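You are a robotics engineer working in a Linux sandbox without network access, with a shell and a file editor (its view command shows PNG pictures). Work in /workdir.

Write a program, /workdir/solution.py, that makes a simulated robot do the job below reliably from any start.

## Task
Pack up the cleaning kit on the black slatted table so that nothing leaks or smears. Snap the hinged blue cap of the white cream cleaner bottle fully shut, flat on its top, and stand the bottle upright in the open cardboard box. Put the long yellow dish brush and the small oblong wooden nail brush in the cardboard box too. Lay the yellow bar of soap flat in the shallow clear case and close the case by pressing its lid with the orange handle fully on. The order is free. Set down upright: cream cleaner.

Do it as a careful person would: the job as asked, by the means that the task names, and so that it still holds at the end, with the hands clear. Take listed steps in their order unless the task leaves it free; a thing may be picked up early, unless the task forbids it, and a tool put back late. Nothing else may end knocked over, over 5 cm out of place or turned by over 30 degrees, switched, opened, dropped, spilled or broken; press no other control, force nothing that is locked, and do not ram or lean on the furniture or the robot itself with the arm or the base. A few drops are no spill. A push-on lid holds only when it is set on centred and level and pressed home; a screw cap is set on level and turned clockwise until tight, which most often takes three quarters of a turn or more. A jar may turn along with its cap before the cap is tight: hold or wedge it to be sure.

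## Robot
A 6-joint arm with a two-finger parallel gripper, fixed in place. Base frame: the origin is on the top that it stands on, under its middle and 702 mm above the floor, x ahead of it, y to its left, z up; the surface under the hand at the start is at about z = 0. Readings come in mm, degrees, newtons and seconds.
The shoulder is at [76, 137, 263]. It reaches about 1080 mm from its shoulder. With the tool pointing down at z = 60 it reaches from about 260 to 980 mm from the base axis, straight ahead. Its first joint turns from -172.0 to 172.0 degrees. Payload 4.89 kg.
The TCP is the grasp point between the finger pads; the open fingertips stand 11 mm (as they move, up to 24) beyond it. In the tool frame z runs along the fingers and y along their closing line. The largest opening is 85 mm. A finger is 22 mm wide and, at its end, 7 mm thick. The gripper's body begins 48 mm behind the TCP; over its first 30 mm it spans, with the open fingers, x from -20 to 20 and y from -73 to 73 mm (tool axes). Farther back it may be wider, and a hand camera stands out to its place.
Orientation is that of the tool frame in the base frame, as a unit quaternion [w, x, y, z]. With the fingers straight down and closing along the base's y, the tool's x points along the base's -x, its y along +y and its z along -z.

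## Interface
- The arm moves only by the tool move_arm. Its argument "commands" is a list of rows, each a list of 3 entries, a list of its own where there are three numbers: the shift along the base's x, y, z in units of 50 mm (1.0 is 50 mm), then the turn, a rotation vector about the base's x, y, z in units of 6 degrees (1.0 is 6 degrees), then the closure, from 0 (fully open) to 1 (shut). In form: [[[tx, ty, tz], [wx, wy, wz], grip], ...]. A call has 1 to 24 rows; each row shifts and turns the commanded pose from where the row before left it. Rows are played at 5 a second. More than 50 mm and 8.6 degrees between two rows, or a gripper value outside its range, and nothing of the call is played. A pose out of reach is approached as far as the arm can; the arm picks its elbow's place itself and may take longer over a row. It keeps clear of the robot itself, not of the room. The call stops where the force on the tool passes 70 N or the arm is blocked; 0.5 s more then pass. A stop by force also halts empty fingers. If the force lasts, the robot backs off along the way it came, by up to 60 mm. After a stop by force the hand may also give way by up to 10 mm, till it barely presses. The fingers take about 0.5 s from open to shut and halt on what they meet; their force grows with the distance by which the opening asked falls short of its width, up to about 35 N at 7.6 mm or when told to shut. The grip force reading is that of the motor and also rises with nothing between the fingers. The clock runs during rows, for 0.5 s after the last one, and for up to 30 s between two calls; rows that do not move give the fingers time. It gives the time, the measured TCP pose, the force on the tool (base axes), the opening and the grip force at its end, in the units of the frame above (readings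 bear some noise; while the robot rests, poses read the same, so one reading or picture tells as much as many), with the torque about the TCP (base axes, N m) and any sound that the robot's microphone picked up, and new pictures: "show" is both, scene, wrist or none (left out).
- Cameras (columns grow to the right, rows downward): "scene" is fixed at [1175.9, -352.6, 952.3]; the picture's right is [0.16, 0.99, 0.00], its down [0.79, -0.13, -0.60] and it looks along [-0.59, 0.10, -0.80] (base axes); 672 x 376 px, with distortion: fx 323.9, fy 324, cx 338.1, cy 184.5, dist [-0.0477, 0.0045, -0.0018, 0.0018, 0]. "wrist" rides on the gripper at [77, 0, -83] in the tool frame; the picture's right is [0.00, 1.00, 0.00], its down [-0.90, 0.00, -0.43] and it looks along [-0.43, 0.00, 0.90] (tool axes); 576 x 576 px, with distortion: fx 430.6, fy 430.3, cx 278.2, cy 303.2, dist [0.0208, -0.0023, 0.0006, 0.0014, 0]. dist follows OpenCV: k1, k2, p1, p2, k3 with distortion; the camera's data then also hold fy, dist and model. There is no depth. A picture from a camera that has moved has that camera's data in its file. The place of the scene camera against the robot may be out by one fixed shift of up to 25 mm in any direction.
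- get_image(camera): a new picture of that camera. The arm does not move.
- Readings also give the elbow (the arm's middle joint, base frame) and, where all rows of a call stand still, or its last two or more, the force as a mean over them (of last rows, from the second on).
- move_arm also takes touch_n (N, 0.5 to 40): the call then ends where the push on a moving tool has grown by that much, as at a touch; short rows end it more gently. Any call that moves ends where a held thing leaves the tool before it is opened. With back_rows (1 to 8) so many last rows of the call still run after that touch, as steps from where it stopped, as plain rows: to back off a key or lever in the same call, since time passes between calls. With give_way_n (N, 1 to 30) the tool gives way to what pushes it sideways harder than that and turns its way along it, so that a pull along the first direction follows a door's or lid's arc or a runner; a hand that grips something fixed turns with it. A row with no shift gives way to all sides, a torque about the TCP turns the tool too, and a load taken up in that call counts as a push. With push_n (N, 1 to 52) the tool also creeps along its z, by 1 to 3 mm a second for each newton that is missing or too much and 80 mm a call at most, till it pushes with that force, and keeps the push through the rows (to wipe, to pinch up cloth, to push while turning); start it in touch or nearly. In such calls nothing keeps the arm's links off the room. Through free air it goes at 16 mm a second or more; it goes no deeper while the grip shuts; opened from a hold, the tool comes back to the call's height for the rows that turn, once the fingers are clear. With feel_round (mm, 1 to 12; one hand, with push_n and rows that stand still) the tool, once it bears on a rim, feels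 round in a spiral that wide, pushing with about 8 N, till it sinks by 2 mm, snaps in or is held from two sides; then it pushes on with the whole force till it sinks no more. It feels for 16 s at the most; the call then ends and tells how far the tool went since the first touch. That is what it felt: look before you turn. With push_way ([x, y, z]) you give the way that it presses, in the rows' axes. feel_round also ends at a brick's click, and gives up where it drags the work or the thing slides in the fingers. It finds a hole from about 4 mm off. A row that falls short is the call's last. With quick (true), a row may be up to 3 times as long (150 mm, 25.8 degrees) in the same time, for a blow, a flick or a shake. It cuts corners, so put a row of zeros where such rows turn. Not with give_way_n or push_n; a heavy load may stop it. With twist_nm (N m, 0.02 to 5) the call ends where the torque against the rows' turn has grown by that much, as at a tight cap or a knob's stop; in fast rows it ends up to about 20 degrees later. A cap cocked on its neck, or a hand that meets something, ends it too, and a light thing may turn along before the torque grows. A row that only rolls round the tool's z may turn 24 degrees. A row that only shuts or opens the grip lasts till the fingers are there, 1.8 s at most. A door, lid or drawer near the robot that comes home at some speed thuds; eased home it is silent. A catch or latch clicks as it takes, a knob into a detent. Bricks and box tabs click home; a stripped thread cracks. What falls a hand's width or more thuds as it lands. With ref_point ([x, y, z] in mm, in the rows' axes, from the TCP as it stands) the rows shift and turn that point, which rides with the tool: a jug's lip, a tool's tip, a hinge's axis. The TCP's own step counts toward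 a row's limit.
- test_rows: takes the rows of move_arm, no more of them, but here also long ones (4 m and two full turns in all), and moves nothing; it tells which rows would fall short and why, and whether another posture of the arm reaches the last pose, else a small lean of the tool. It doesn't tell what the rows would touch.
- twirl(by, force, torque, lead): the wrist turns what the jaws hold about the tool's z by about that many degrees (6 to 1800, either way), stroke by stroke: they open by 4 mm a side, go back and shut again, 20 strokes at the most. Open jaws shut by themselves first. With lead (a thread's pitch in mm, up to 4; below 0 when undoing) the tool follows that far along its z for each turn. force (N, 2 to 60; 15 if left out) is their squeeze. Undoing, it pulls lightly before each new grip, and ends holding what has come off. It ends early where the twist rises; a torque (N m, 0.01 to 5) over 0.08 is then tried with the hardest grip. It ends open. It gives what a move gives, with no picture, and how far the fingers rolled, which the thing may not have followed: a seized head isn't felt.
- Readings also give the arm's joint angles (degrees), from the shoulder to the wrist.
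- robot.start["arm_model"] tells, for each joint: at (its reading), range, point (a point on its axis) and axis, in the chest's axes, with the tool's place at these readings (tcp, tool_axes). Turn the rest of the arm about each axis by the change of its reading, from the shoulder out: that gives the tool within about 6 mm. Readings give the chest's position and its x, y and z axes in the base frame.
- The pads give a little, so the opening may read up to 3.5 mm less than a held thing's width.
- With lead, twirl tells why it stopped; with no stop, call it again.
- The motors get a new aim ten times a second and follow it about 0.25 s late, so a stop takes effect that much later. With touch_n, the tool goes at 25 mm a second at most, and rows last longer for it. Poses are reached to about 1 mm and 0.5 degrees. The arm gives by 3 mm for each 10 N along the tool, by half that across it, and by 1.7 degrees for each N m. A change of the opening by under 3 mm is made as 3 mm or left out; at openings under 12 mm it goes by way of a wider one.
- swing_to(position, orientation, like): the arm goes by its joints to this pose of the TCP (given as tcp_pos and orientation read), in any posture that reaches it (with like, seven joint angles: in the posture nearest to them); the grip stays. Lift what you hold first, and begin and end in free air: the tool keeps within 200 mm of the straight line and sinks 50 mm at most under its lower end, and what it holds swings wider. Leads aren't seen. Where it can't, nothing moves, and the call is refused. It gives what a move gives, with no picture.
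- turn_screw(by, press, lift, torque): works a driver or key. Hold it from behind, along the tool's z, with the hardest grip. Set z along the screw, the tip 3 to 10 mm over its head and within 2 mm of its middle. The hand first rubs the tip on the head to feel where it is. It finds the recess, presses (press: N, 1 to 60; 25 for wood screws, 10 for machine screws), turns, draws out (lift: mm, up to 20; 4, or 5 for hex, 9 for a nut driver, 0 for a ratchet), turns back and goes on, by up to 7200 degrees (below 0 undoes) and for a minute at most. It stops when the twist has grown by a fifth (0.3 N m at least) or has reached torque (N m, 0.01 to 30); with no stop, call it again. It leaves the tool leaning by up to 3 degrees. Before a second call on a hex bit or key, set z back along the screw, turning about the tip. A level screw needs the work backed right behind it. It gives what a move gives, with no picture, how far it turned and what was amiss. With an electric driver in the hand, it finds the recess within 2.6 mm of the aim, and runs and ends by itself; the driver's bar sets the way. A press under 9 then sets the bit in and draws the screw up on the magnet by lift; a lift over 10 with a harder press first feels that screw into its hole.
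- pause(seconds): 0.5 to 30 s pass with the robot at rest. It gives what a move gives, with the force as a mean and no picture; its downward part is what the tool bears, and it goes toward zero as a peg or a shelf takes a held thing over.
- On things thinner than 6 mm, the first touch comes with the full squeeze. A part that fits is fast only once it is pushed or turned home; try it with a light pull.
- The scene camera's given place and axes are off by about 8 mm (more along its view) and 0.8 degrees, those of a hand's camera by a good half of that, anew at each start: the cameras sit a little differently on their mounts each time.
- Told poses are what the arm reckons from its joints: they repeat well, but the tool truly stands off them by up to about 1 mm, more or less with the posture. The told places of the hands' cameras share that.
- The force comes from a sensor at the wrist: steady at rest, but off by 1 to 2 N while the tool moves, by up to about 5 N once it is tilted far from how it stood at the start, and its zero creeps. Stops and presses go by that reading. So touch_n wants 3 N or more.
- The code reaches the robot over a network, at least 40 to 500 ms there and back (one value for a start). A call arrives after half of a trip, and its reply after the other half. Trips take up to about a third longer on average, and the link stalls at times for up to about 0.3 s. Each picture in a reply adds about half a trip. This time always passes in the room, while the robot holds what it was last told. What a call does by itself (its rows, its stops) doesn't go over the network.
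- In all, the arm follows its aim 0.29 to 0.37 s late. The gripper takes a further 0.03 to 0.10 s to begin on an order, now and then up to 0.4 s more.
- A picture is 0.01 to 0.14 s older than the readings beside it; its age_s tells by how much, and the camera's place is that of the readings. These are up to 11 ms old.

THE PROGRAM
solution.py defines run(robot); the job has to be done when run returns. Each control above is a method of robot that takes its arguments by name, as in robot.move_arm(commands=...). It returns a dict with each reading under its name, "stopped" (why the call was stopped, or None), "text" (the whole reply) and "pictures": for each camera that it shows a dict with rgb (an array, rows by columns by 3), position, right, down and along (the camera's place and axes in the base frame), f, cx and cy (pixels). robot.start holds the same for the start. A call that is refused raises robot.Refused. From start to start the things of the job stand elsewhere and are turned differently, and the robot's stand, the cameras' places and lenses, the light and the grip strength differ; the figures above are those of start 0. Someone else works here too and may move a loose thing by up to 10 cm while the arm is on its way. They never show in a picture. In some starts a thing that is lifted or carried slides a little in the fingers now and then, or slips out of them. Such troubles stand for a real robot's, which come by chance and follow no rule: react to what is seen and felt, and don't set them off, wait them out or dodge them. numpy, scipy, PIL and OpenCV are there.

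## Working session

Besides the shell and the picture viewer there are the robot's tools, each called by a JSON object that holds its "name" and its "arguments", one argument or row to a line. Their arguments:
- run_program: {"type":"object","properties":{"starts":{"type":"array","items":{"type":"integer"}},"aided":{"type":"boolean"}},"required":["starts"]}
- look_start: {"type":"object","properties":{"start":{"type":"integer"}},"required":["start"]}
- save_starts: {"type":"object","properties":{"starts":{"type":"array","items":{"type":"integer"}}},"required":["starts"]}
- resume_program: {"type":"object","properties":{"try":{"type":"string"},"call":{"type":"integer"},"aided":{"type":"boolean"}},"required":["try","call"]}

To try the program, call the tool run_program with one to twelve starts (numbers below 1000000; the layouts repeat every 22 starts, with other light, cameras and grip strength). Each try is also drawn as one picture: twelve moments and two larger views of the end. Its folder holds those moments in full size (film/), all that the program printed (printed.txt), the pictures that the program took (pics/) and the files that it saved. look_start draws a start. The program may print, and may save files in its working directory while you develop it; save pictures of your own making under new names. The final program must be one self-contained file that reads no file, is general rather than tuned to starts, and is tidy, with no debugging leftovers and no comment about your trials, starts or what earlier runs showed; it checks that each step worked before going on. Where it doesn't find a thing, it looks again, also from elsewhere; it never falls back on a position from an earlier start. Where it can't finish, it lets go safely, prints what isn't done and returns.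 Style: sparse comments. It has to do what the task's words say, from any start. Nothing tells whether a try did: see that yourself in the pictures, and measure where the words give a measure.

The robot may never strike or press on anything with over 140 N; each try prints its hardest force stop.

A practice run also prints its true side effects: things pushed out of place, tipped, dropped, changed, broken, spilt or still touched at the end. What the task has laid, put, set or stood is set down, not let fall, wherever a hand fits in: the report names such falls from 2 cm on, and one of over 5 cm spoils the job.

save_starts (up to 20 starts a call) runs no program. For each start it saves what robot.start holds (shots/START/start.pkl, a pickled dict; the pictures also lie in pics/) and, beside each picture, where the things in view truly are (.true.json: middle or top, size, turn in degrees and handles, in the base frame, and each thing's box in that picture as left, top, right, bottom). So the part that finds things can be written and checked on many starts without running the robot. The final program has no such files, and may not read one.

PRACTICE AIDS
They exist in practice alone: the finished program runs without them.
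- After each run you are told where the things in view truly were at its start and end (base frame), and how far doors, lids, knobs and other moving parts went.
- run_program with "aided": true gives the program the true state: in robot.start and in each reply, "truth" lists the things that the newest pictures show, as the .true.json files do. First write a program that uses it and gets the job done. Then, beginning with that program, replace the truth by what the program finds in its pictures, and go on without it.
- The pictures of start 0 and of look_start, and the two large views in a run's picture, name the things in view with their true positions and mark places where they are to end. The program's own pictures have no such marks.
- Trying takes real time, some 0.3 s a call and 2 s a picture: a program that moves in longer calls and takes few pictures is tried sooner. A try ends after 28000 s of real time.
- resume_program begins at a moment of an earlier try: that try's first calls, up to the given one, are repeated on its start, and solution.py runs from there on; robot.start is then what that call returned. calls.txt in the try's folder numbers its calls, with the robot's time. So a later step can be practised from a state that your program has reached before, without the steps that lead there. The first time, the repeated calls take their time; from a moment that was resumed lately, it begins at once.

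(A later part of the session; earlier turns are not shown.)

View /workdir/w/sheet.png

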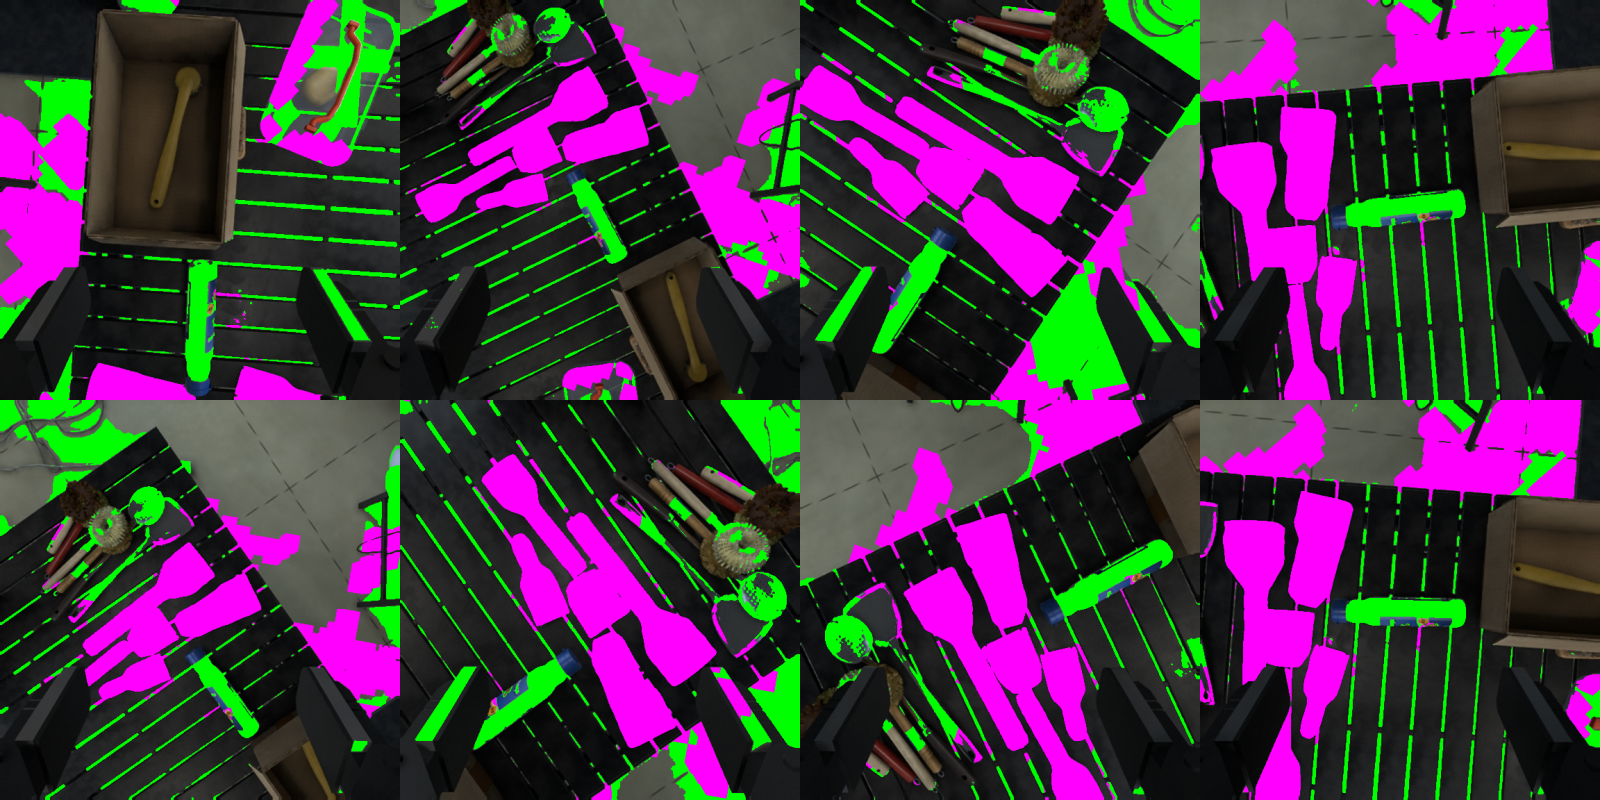

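```bash
cd /workdir/w && cat mk.sh && wc -l p*.py && ./mk.sh dev.py && cat p1.py
```

```text
#!/bin/bash
cd /workdir/w; cat p1.py p2.py p3.py p4.py p5.py $1 > ../solution.py; python -m pyflakes ../solution.py 2>/dev/null | head; python -c "import ast;ast.parse(open('/workdir/solution.py').read())"; wc -l ../solution.py
  335 p1.py
  174 p2.py
  400 p3.py
  249 p4.py
  239 p4r.py
  504 p5.py
 1901 total
1738 ../solution.py
"""Packs up the cleaning kit with the wrist camera, touch and sound.

Lengths are in mm, angles in degrees, forces in N, all in the base frame.
A pose is [x, y, z, yaw, pitch, roll]; with all angles 0 the fingers point down.
"""
import contextlib
import itertools
import math
from dataclasses import dataclass, replace

import cv2
import numpy as np
from scipy import ndimage
from scipy.optimize import least_squares, minimize
from scipy.spatial.transform import Rotation

UP = np.array([0.0, 0.0, 1.0])
DOWN = np.diag([-1.0, 1.0, -1.0])
SHOULDER = np.array([60.0, 0.0, 263.0])
UPPER_ARM, FOREARM, SIDE_STEP, WRIST_LINK, HAND = 425.0, 392.0, 134.0, 100.0, 242.0
CAMERA_AT = np.array([77.0, 0.0, -83.0])
CAMERA_TILT = 25.5


class Setback(Exception):
    """A step did not work out and may be tried again."""


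# ---------------------------------------------------------------- geometry

def heading(yaw):
    return np.array([math.cos(math.radians(yaw)), math.sin(math.radians(yaw)), 0.0])


def bearing(v):
    return math.degrees(math.atan2(v[1], v[0]))


def wrap(angle, period=360.0):
    return (angle + period / 2) % period - period / 2


def apart(a, b):
    return math.hypot(a[0] - b[0], a[1] - b[1])


def turned(yaw, pitch=0.0, roll=0.0):
    (a, b, _), (c, d, _), (e, f, _) = heading(yaw), heading(pitch), heading(roll)
    return np.array([[a * c, a * d * f - b * e, a * d * e + b * f], [b * c, b * d * f + a * e, b * d * e - a * f], [-d, c * f, c * e]])


def tool_axes(poses):
    return Rotation.from_euler("ZYX", np.asarray(poses, float)[..., 3:], degrees=True).as_matrix() @ DOWN


def unwound(poses):
    """The poses, each with its yaw on the turn of the last joint that is in range."""
    arm = posture(poses)
    poses[:, 3] += 360 * np.round((arm["first"] - arm["last"] - poses[:, 3]) / 360)
    return poses


def make_pose(point, yaw, pitch=0.0, roll=0.0):
    return unwound(np.array([[*point, yaw, pitch, roll]], float))[0]


def poses_from(points, axes):
    return unwound(np.column_stack([points, Rotation.from_matrix(axes @ DOWN).as_euler("ZYX", degrees=True)]))


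def shifted(pose, by):
    return pose + np.array([*by, 0, 0, 0], float)


def at_height(pose, z):
    return shifted(pose, [0, 0, z - pose[2]])


def posture(poses):
    """Elbow-up inverse kinematics; slack is how far the poses lie inside the arm's reach."""
    axes = tool_axes(poses)
    z = axes[:, :, 2]
    wrist = poses[:, :3] - HAND * z
    out = wrist - SHOULDER
    radius = np.maximum(np.hypot(out[:, 0], out[:, 1]), SIDE_STEP)
    first = np.arctan2(out[:, 1], out[:, 0]) - np.arcsin(SIDE_STEP / radius)
    ahead = np.stack([np.cos(first), np.sin(first), 0 * first], 1)
    left = np.cross(UP, ahead)
    link = np.cross(left, z)
    swing = np.linalg.norm(link, axis=1)
    link /= np.maximum(swing, 1e-6)[:, None]
    knuckle = wrist + WRIST_LINK * link
    s, h = ((knuckle - SHOULDER) * ahead).sum(1), knuckle[:, 2] - SHOULDER[2]
    span = np.hypot(s, h)
    rise = np.arctan2(h, s) + np.arccos(np.clip(
        (span ** 2 + UPPER_ARM ** 2 - FOREARM ** 2) / (2 * span * UPPER_ARM + 1e-6), -1, 1))
    upper = ahead * np.cos(rise)[:, None] + UP * np.sin(rise)[:, None]
    palm = poses[:, :3] - 100 * z - SHOULDER - SIDE_STEP * left
    fold = np.linalg.norm(palm - upper * np.clip((palm * upper).sum(1), 0, UPPER_ARM)[:, None], axis=1)
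    x = axes[:, :, 0]
    last = np.degrees(np.arctan2((np.cross(link, x) * z).sum(1), (link * x).sum(1)))
    slack = np.min([UPPER_ARM + FOREARM - 6 - span, s - 125, fold - 210, 3 * (169 - abs(last)), 300 * (swing - 0.3)], 0)
    return dict(axes=axes, wrist=wrist, knuckle=knuckle, fore=knuckle - SIDE_STEP * left, elbow=SHOULDER + UPPER_ARM * upper,
                first=np.degrees(first), last=last, slack=slack)


def between(a, b, shares):
    """Poses from a to b; long ways go round the base."""
    shares = np.asarray(shares, float)
    poses = a + (b - a) * shares[:, None]
    if apart(a, b) > 150:
        ra, rb = apart(a, SHOULDER), apart(b, SHOULDER)
        ta, tb = bearing(a[:3] - SHOULDER), bearing(b[:3] - SHOULDER)
        r, t = ra + (rb - ra) * shares, np.radians(ta + (tb - ta) * shares)
        poses[:, 0], poses[:, 1] = SHOULDER[0] + r * np.cos(t), SHOULDER[1] + r * np.sin(t)
    return poses


def sampled(waypoints, step=20.0):
    parts = [np.array(waypoints[:1])]
    for a, b in zip(waypoints, waypoints[1:]):
        n = 1 + int(max(np.linalg.norm(b[:3] - a[:3]), 2.5 * np.abs(b[3:] - a[3:]).max()) / step)
        parts.append(between(a, b, np.arange(1, n + 1) / n))
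    return np.concatenate(parts)


def fingertip(opening):
    """How far the fingertips stand beyond the TCP."""
    return float(np.interp(opening, [0, 17, 38, 60, 85], [24.1, 24.4, 22.7, 19.0, 11.0]))


def hand_balls(opening):
    """Balls [x, y, z, radius] in the tool frame that cover the gripper and its camera."""
    half, tip = opening / 2, fingertip(opening)
    balls = [[0, 0, z, 39] for z in range(-240, -90, 30)]
    balls += [[0, 0, -70, 24], [80, 0, -92, 22], [80, 0, -114, 22], [50, 0, -120, 16], [-42, 0, -85, 22]]
    for side in (-1, 1):
        balls += [[x, side * (half + 3), tip - back, 5] for x in (-7, 7) for back in (5, 15, 27)]
        balls += [[0, side * y, z, 19] for y, z in ((half + 12, tip - 48), (half / 2 + 34, tip - 68), (46 + half / 6, -72))]
    return np.array(balls, float)


def block(centre, yaw, size, bottom, top):
    """An upright obstacle: [x, y, z, yaw, half length, half width, half height]."""
    return [centre[0], centre[1], (bottom + top) / 2, yaw, size[0] / 2, size[1] / 2, (top - bottom) / 2]


STAND = [block((10, -35), 0, (276, 352), 62, 102), block((-90, -168), 0, (56, 56), 100, 1400),
         block((60, 0), 0, (150, 150), 0, 330)]


def gaps(points, radii, blocks, far=100.0):
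    """Least distance, up to `far`, from the balls (poses x balls x 3) to each block, for each pose."""
    least = np.full((len(points), len(blocks) + 1), far)
    points = points.astype(np.float32)
    low, high = points.min(0) - radii[:, None] - far, points.max(0) + radii[:, None] + far
    for k, (x, y, z, yaw, *half) in enumerate(blocks):
        c, s, _ = heading(yaw)
        extent = np.array([abs(c) * half[0] + abs(s) * half[1], abs(s) * half[0] + abs(c) * half[1], half[2]])
        near = ((low < [x, y, z] + extent) & (high > [x, y, z] - extent)).all(1)
        if near.any():
            dx, dy, dz = (points[:, near, i] - np.float32(v) for i, v in enumerate((x, y, z)))
            a, b, h = abs(c * dx + s * dy) - half[0], abs(c * dy - s * dx) - half[1], abs(dz) - half[2]
            distance = np.sqrt(np.maximum(a, 0) ** 2 + np.maximum(b, 0) ** 2 + np.maximum(h, 0) ** 2)
            distance += np.minimum(np.maximum(np.maximum(a, b), h), 0)
            least[:, k] = np.minimum((distance - radii[near]).min(1), far)
    return least


def clearances(poses, balls, blocks, far=100.0):
    """For each pose, the room between each block and the arm with its tool-frame balls; last, the reach to spare."""
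    poses = np.atleast_2d(poses)
    arm = posture(poses)
    links = [arm[a] + (arm[b] - arm[a]) * t
             for a, b, n in (("wrist", "knuckle", 3), ("knuckle", "fore", 4), ("fore", "elbow", 9))
             for t in np.arange(1, n + 1) / n]
    points = np.concatenate([poses[:, None, :3] + balls[:, :3] @ arm["axes"].transpose(0, 2, 1), np.stack(links, 1)], 1)
    room = gaps(points, np.concatenate([balls[:, 3], np.full(len(links), 43.0)]), blocks, far)
    room[:, -1] = np.where(arm["slack"] < 0, arm["slack"] - 50, far)
    return room


def drawn_in(pose):
    """The pose, moved along the line to the base just as far as the arm's reach asks."""
    out = heading(bearing(pose[:3] - SHOULDER)) * (1 if apart(pose, SHOULDER) > 550 else -1)
    tries = np.array([shifted(pose, -out * d) for d in range(0, 400, 10)])
    return tries[np.argmax(posture(tries)["slack"] > 3)]


def low_ways(start, goal, lowest):
    """Ways that climb to a high goal late, those with the least area under them first."""
    climb, aside = 80 / max(apart(start, goal), 100), heading(bearing(goal - start) + 90)
    detours, ranked = [d for d in (0, -60, 60, -120) if abs(d) < 0.18 * apart(start, goal)], []
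    for share, height, extra, detour in itertools.product(np.arange(0.9 - climb, 0, -0.07), (0, 40, 60), (3, 22), detours):
        foot, crest = shifted(between(start, goal, [share, share + climb]), detour * aside)
        low, high = max(start[2], lowest + height), goal[2] + extra
        area = apart(start, foot) * (height + 40) + apart(crest, goal) * (high - lowest + 40) + 60 * abs(detour)
        ranked.append((area, [at_height(start, low), at_height(foot, low), at_height(crest, high), goal]))
    return [way for _, way in sorted(ranked, key=lambda r: r[0])]


def high_ways(start, goal, lowest):
    """Ways up, across and down, the lowest first."""
    for height, inward in [*itertools.product(range(0, 400, 20), (0, 60)), *itertools.product(range(0, 400, 40), (200,))]:
        ends = [at_height(p, max(p[2], lowest + height)) for p in (start, goal)]
        yield [drawn_in(shifted(p, -inward * (apart(p, SHOULDER) > 600) * heading(bearing(p[:3] - SHOULDER)))) for p in ends] + [goal]


def route(start, goal, balls, blocks, lowest, sag=None):
    """The lowest way that keeps clear, most so of tall things, and its least room; a load may hang lower by `sag`."""
    laden = sag is not None
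    flat, wall, tall = (42, 25 + sag, 40) if laden else (25, 25, 80)
    tops = np.array([z + half for _, _, z, *_, half in blocks])
    margins = np.append(np.select([tops < 60, tops < 120, tops < 150, tops < 300], [flat, 25, wall, tall], 25), 0)
    need = np.minimum(margins, clearances(np.array([start, goal]), balls, blocks).min(0) - 2)
    low = low_ways(start, goal, lowest) if laden and goal[2] > start[2] + 80 else ()
    best = None
    for way in itertools.chain(low, high_ways(start, goal, lowest)):
        way = [p for before, p in zip([start] + way, way) if np.abs(p - before).max() > 0.1] or [goal]
        room = clearances(sampled([start] + way), balls, blocks).min(0)
        lack = np.maximum(need - room, 0).sum() + 5 * np.maximum(np.minimum(need, 12) - room, 0).sum()
        if best is None or lack < best[0] - 3:
            best = lack, way, (room - np.minimum(need, 0)).min()
        if lack < 1:
            break
    return best[1:]


# ---------------------------------------------------------------- motion

class Arm:
    def __init__(self, robot):
        self.robot = robot
        self.closure = 0.0
        self.loaded = False
        self.sounds = ""
        self.read(robot.start)

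    def read(self, reply):
        self.reply = reply
        w, x, y, z = reply["orientation"]
        self.axes = Rotation.from_quat([x, y, z, w]).as_matrix()
        self.pose = poses_from([reply["tcp_pos"]], self.axes[None])[0]
        self.point = self.pose[:3]
        self.opening = reply["opening"]
        self.stopped = reply["stopped"]
        self.sounds += "".join(line for line in reply["text"].split("\n") if line.startswith("heard"))

    def play(self, steps, show="none", **options):
        """Plays steps [shift in mm, turn in degrees] until one of them is stopped."""
        rows = [[[float(v) / 50 for v in s[:3]], [float(v) / 6 for v in s[3:]], self.closure] for s in steps]
        while rows:
            now, rows = rows[:24], rows[24:]
            try:
                self.read(self.robot.move_arm(commands=now, show="none" if rows else show, **options))
            except self.robot.Refused as refusal:
                raise Setback(f"a move was refused ({refusal})") from refusal
            if self.loaded and self.opening < 3:
                raise Setback("it slipped out of the fingers")
            if self.stopped:
                return False
        return True

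    def rest(self, rows=1, **options):
        self.play([np.zeros(6)] * rows, **options)

    def steps(self, waypoints, speed, ease):
        poses = [self.pose]
        for goal in waypoints:
            start = poses[-1]
            line = between(start, goal, np.linspace(0, 1, 9))
            length = 8 * np.linalg.norm(np.diff(line[:, :3], axis=0), axis=1).max()
            n = max(1, math.ceil(max(length, 5.8 * np.abs(goal[3:] - start[3:]).sum()) / speed))
            pace = [0.3, 0.7] + [1.0] * (n - 2) + [0.7, 0.3] if ease and n > 1 else [1.0] * n
            poses += list(between(start, goal, np.cumsum(pace) / sum(pace)))
        poses = np.array(poses)
        axes = tool_axes(poses)
        turns = Rotation.from_matrix(axes[1:] @ axes[:-1].transpose(0, 2, 1)).as_rotvec(degrees=True)
        return list(np.hstack([np.diff(poses[:, :3], axis=0), turns]))

    def move(self, *waypoints, speed=47.0, rest=0, **options):
        """Goes through the poses at up to `speed` mm a row; a stop on the way is a setback."""
        steps = self.steps(waypoints, speed, ease=speed > 10) + [np.zeros(6)] * rest
        if not self.play(steps, **options):
            raise Setback(self.stopped)

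    def lift(self, height, speed=14.0, **options):
        self.move(drawn_in(shifted(self.pose, height * UP)), speed=speed, **options)

    def settle(self, pose):
        """Takes out what is left between the pose reached and the pose wanted."""
        for _ in range(3):
            if np.linalg.norm(pose[:3] - self.point) < 0.5 and np.abs(pose[3:] - self.pose[3:]).max() < 0.25:
                break
            self.move(pose, speed=5.0, rest=1)

    def feel(self, *waypoints, force=3.0, speed=2.0):
        """Creeps through the poses and tells whether it touched something."""
        if self.play(self.steps(waypoints, speed, ease=False), touch_n=force):
            return False
        if "force" not in self.stopped:
            raise Setback(self.stopped)
        return True

    def set_opening(self, width):
        self.loaded = False
        self.closure = float(np.interp(width, [0, 17.2, 25.6, 37.9, 60.1, 85.3], [1, 0.8, 0.7, 0.55, 0.3, 0]))
        self.rest(2)

    def release(self, play):
        """Eases the grip before it opens, so that nothing is flung aside."""
        width = self.opening
        for more in (-3.5, -0.5, 3, play) if width > 16 else (play,):
            self.set_opening(width + more)

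    def push(self):
        """The mean upward force on the resting tool."""
        self.rest(3)
        return (self.reply.get("mean force") or self.reply["wrist_force"])[2]

    def snapped(self):
        return "snap" in self.sounds or "click" in self.sounds

    def press(self, most=55.0):
        """Pushes down from a light touch until something snaps home, and comes back to a light touch."""
        start, zero, depth = self.pose, self.push(), 0.0
        for _ in range(24):
            home = self.snapped()
            if not self.play([np.array([0, 0, -2.0, 0, 0, 0]), np.zeros(6)]):
                break
            depth += 2
            if home or self.reply["wrist_force"][2] - zero > most:
                break
        self.play([np.array([0, 0, min(depth, 30) / 4, 0, 0, 0])] * 4 + [np.zeros(6)])
        self.feel(shifted(start, -9 * UP), speed=1.0)
```

```bash
cd /workdir/w && cat p2.py
```

```text
# ---------------------------------------------------------------- camera

# hue from, hue to, least saturation, least chroma
COLOURS = dict(yellow=(40, 64, 0.3, 30), brown=(18, 42, 0.25, 7), wood=(22, 40, 0.27, 24),
               blue=(203, 245, 0.26, 16), orange=(-12, 22, 0.5, 45))
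MOUNT_SPREAD = np.array([4, 4, 6, 0.4, 0.4, 0.4])


def disc(diameter):
    return cv2.getStructuringElement(cv2.MORPH_ELLIPSE, (int(diameter) | 1,) * 2)


class View:
    """A wrist picture, freed of distortion, with the camera's corrected place."""

    def __init__(self, reply, eye):
        picture = reply["pictures"]["wrist"]
        self.eye = eye
        self.told_at = np.array(picture["position"], float)
        self.told_axes = Rotation.from_matrix(np.array([picture[k] for k in ("right", "down", "along")]).T).as_matrix()
        self.focal = np.array([picture["f"], picture.get("fy", picture["f"])], float)
        self.middle = np.array([picture["cx"], picture["cy"]], float)
        lens = np.array([[self.focal[0], 0, self.middle[0]], [0, self.focal[1], self.middle[1]], [0, 0, 1]])
        rgb = np.ascontiguousarray(picture["rgb"], np.uint8)
        maps = cv2.initUndistortRectifyMap(lens, np.array(picture.get("dist", np.zeros(5)), float), None, lens,
                                           rgb.shape[1::-1], cv2.CV_32FC1)
        self.rgb = cv2.remap(rgb, *maps, cv2.INTER_CUBIC, borderMode=cv2.BORDER_REPLICATE)
        self.free = self.beside_fingers(reply["opening"])
        self.features = None
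        self.update()

    def update(self):
        self.at = self.told_at + self.told_axes @ self.eye.mount[:3]
        self.axes = self.told_axes @ Rotation.from_rotvec(self.eye.mount[3:], degrees=True).as_matrix()
        self.masks = {}

    def beside_fingers(self, opening):
        free = np.ones(self.rgb.shape[:2], np.uint8)
        half, tip, tilt = opening / 2, fingertip(opening), math.radians(CAMERA_TILT)
        axes = np.array([[0, 1, 0], [-math.cos(tilt), 0, -math.sin(tilt)], [-math.sin(tilt), 0, math.cos(tilt)]]).T
        profile = ((half - 5, tip + 5), (half + 13, tip + 5), (half - 5, tip - 60), (half + 24, tip - 60), (half / 2 + 53, -46))
        for side in (-1, 1):
            q = (np.array([[x, side * y, z] for x in (-16, 16) for y, z in profile]) - CAMERA_AT) @ axes
            pixels = q[:, :2] / q[:, 2:] * self.focal + self.middle
            cv2.fillConvexPoly(free, cv2.convexHull(pixels.astype(np.int32)), 0)
        return free

    def balanced(self, blur=0.9):
        return cv2.GaussianBlur((self.rgb * self.eye.gain).astype(np.float32), (0, 0), blur)

    def surround(self, image, width):
        """The image without the bright patches on the table that are narrower than `width`."""
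        small = cv2.resize(image, None, fx=0.25, fy=0.25, interpolation=cv2.INTER_AREA)
        small = cv2.morphologyEx(small, cv2.MORPH_OPEN, disc(0.25 * width * self.focal[0] / max(self.at[2] - 40, 80)))
        return cv2.resize(small, image.shape[::-1])

    def mask(self, colour):
        if colour not in self.masks:
            hue, saturation, value = cv2.split(cv2.cvtColor(self.balanced(), cv2.COLOR_RGB2HSV))
            low, high, least, chroma = COLOURS[colour]
            # close up, the wood is seen at a glancing angle and looks pale
            pale = np.clip(self.at[2] / 330, 0.4, 1) if colour == "wood" else 1.0
            mask = ((hue - low) % 360 < high - low) & (saturation > least * pale) & (saturation * value > chroma * pale)
            if colour == "yellow":
                mask |= (self.rgb[..., :2].min(2) > 225) & (abs(hue - 60) < 25) & (saturation > 0.13)
            if colour == "wood":
                mask &= value > 1.25 * self.surround(value, 55)
            self.masks[colour] = mask.astype(np.uint8)
        return self.masks[colour]

    def whiteness(self):
        """1 on white things, 0 on the pale floor and on clutter, -1 elsewhere."""
        if "white" not in self.masks:
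            _, saturation, value = cv2.split(cv2.cvtColor(self.balanced(), cv2.COLOR_RGB2HSV))
            pale = (saturation < 0.2) & (value > 70)
            white = (value > 1.4 * self.surround(value, 130)) & (self.silhouette(self.eye.clutter) == 0)
            self.masks["white"] = np.where(pale, white, -1).astype(np.int8)
        return self.masks["white"]

    def project(self, points):
        q = (np.asarray(points, float) - self.at) @ self.axes
        return q[..., :2] / np.maximum(q[..., 2:], 10.0) * self.focal + self.middle

    def sight(self, pixels):
        """Lines of sight in the camera's own axes."""
        return np.column_stack([(pixels - self.middle) / self.focal, np.ones(len(pixels))])

    def silhouette(self, parts):
        """The pixels that convex parts, each given by its corners, cover."""
        canvas = np.zeros(self.free.shape, np.uint8)
        for part in parts:
            cv2.fillConvexPoly(canvas, cv2.convexHull(np.rint(self.project(part) * 16).astype(np.int32)), 1, shift=4)
        return canvas

    def beside(self, hidden):
        return self.free & (1 - self.silhouette(hidden))

    def sample(self, image, usable, points):
        """The image's values where a grid of points appears, and whether they are usable."""
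        pixels = self.project(points).astype(np.float32)
        return (cv2.remap(np.asarray(image, np.float32), pixels, None, cv2.INTER_LINEAR),
                cv2.remap(usable, pixels, None, cv2.INTER_NEAREST) > 0)


def crossing(at_a, ray_a, at_b, ray_b):
    """By how much pairs of rays miss each other, and how far along each they come closest."""
    normal = np.cross(ray_a, ray_b)
    size = np.linalg.norm(normal, axis=1) + 1e-9
    normal, gap = normal / size[:, None], at_b - at_a
    return ((gap * normal).sum(1), (np.cross(gap, ray_b) * normal).sum(1) / size,
            (np.cross(gap, ray_a) * normal).sum(1) / size)


class Eye:
    """What is learnt from the pictures: the colour balance, the camera's error of mounting and the white clutter."""

    def __init__(self):
        self.mount = np.zeros(6)
        self.gain = np.ones(3)
        self.clutter = []
        self.views = []
        self.pairs = []

    def take(self, reply):
        view = View(reply, self)
        if len(self.views) < 80:
            self.views.append(view)
        return view

    def balance(self, views):
        pixels = np.concatenate([v.rgb[::4, ::4].reshape(-1, 3) for v in views]).astype(float)
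        low, high = np.percentile(pixels.sum(1), [15, 50])
        table = pixels[(pixels.sum(1) >= low) & (pixels.sum(1) <= high)].mean(0)
        self.gain = 32 / np.maximum(table, 8)

    def match(self, a, b):
        if len(a.features[0]) < 2 or len(b.features[0]) < 2 or np.linalg.norm(a.at - b.at) < 60:
            return
        distance = np.sqrt(np.maximum(2 - 2 * a.features[1] @ b.features[1].T, 0))
        nearest, two = distance.argmin(1), np.partition(distance, 1, axis=1)
        sure = (two[:, 0] < 0.8 * two[:, 1]) & (distance.argmin(0)[nearest] == np.arange(len(nearest)))
        sight_a, sight_b = a.sight(a.features[0][sure, :2]), b.sight(b.features[0][nearest[sure], :2])
        miss, far_a, far_b = crossing(a.at, sight_a @ a.axes.T, b.at, sight_b @ b.axes.T)
        z = a.at[2] + far_a * (sight_a @ a.axes[2])
        doubt = np.hypot(0.4, np.hypot(far_a, far_b) / 860 * np.maximum(1, a.features[0][sure, 2] / 4))
        for k in np.flatnonzero((abs(miss) < 20 + 0.02 * far_a) & (np.minimum(far_a, far_b) > 80) & (abs(z + 260) < 540)):
            self.pairs.append((a.told_at, a.told_axes, sight_a[k], b.told_at, b.told_axes, sight_b[k], doubt[k]))

    def calibrate(self):
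        """Finds the mounting with which the rays to features seen twice meet."""
        sift = cv2.SIFT_create(nfeatures=1500, contrastThreshold=0.015, enable_precise_upscale=True)
        for k, view in enumerate(self.views):
            if view.features is None:
                grey = 255 * (cv2.cvtColor(view.rgb, cv2.COLOR_RGB2GRAY) / 255) ** 0.7
                spots, codes = sift.detectAndCompute(grey.astype(np.uint8), view.free)
                codes = np.sqrt(codes / np.maximum(codes.sum(1, keepdims=True), 1)) if spots else None
                view.features = np.array([[*s.pt, s.size] for s in spots]), codes
                for other in self.views[:k][:30]:
                    self.match(other, view)
        if len(self.pairs) > 40:
            at_a, axes_a, sight_a, at_b, axes_b, sight_b, doubt = map(np.array, zip(*self.pairs))

            def errors(mount):
                turn = Rotation.from_rotvec(mount[3:], degrees=True).as_matrix()
                miss = crossing(at_a + axes_a @ mount[:3], np.einsum("nij,nj->ni", axes_a @ turn, sight_a),
                                at_b + axes_b @ mount[:3], np.einsum("nij,nj->ni", axes_b @ turn, sight_b))[0] / doubt
                return np.append(np.sign(miss) * np.sqrt(np.log1p(miss ** 2)), mount / MOUNT_SPREAD)

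            # the slats look alike, and their false matches make false minima
            firsts = np.vstack([self.mount, np.diag(MOUNT_SPREAD), -np.diag(MOUNT_SPREAD)])
            self.mount = min((least_squares(errors, first, x_scale=MOUNT_SPREAD) for first in firsts), key=lambda fit: fit.cost).x
        for view in self.views:
            view.update()
```

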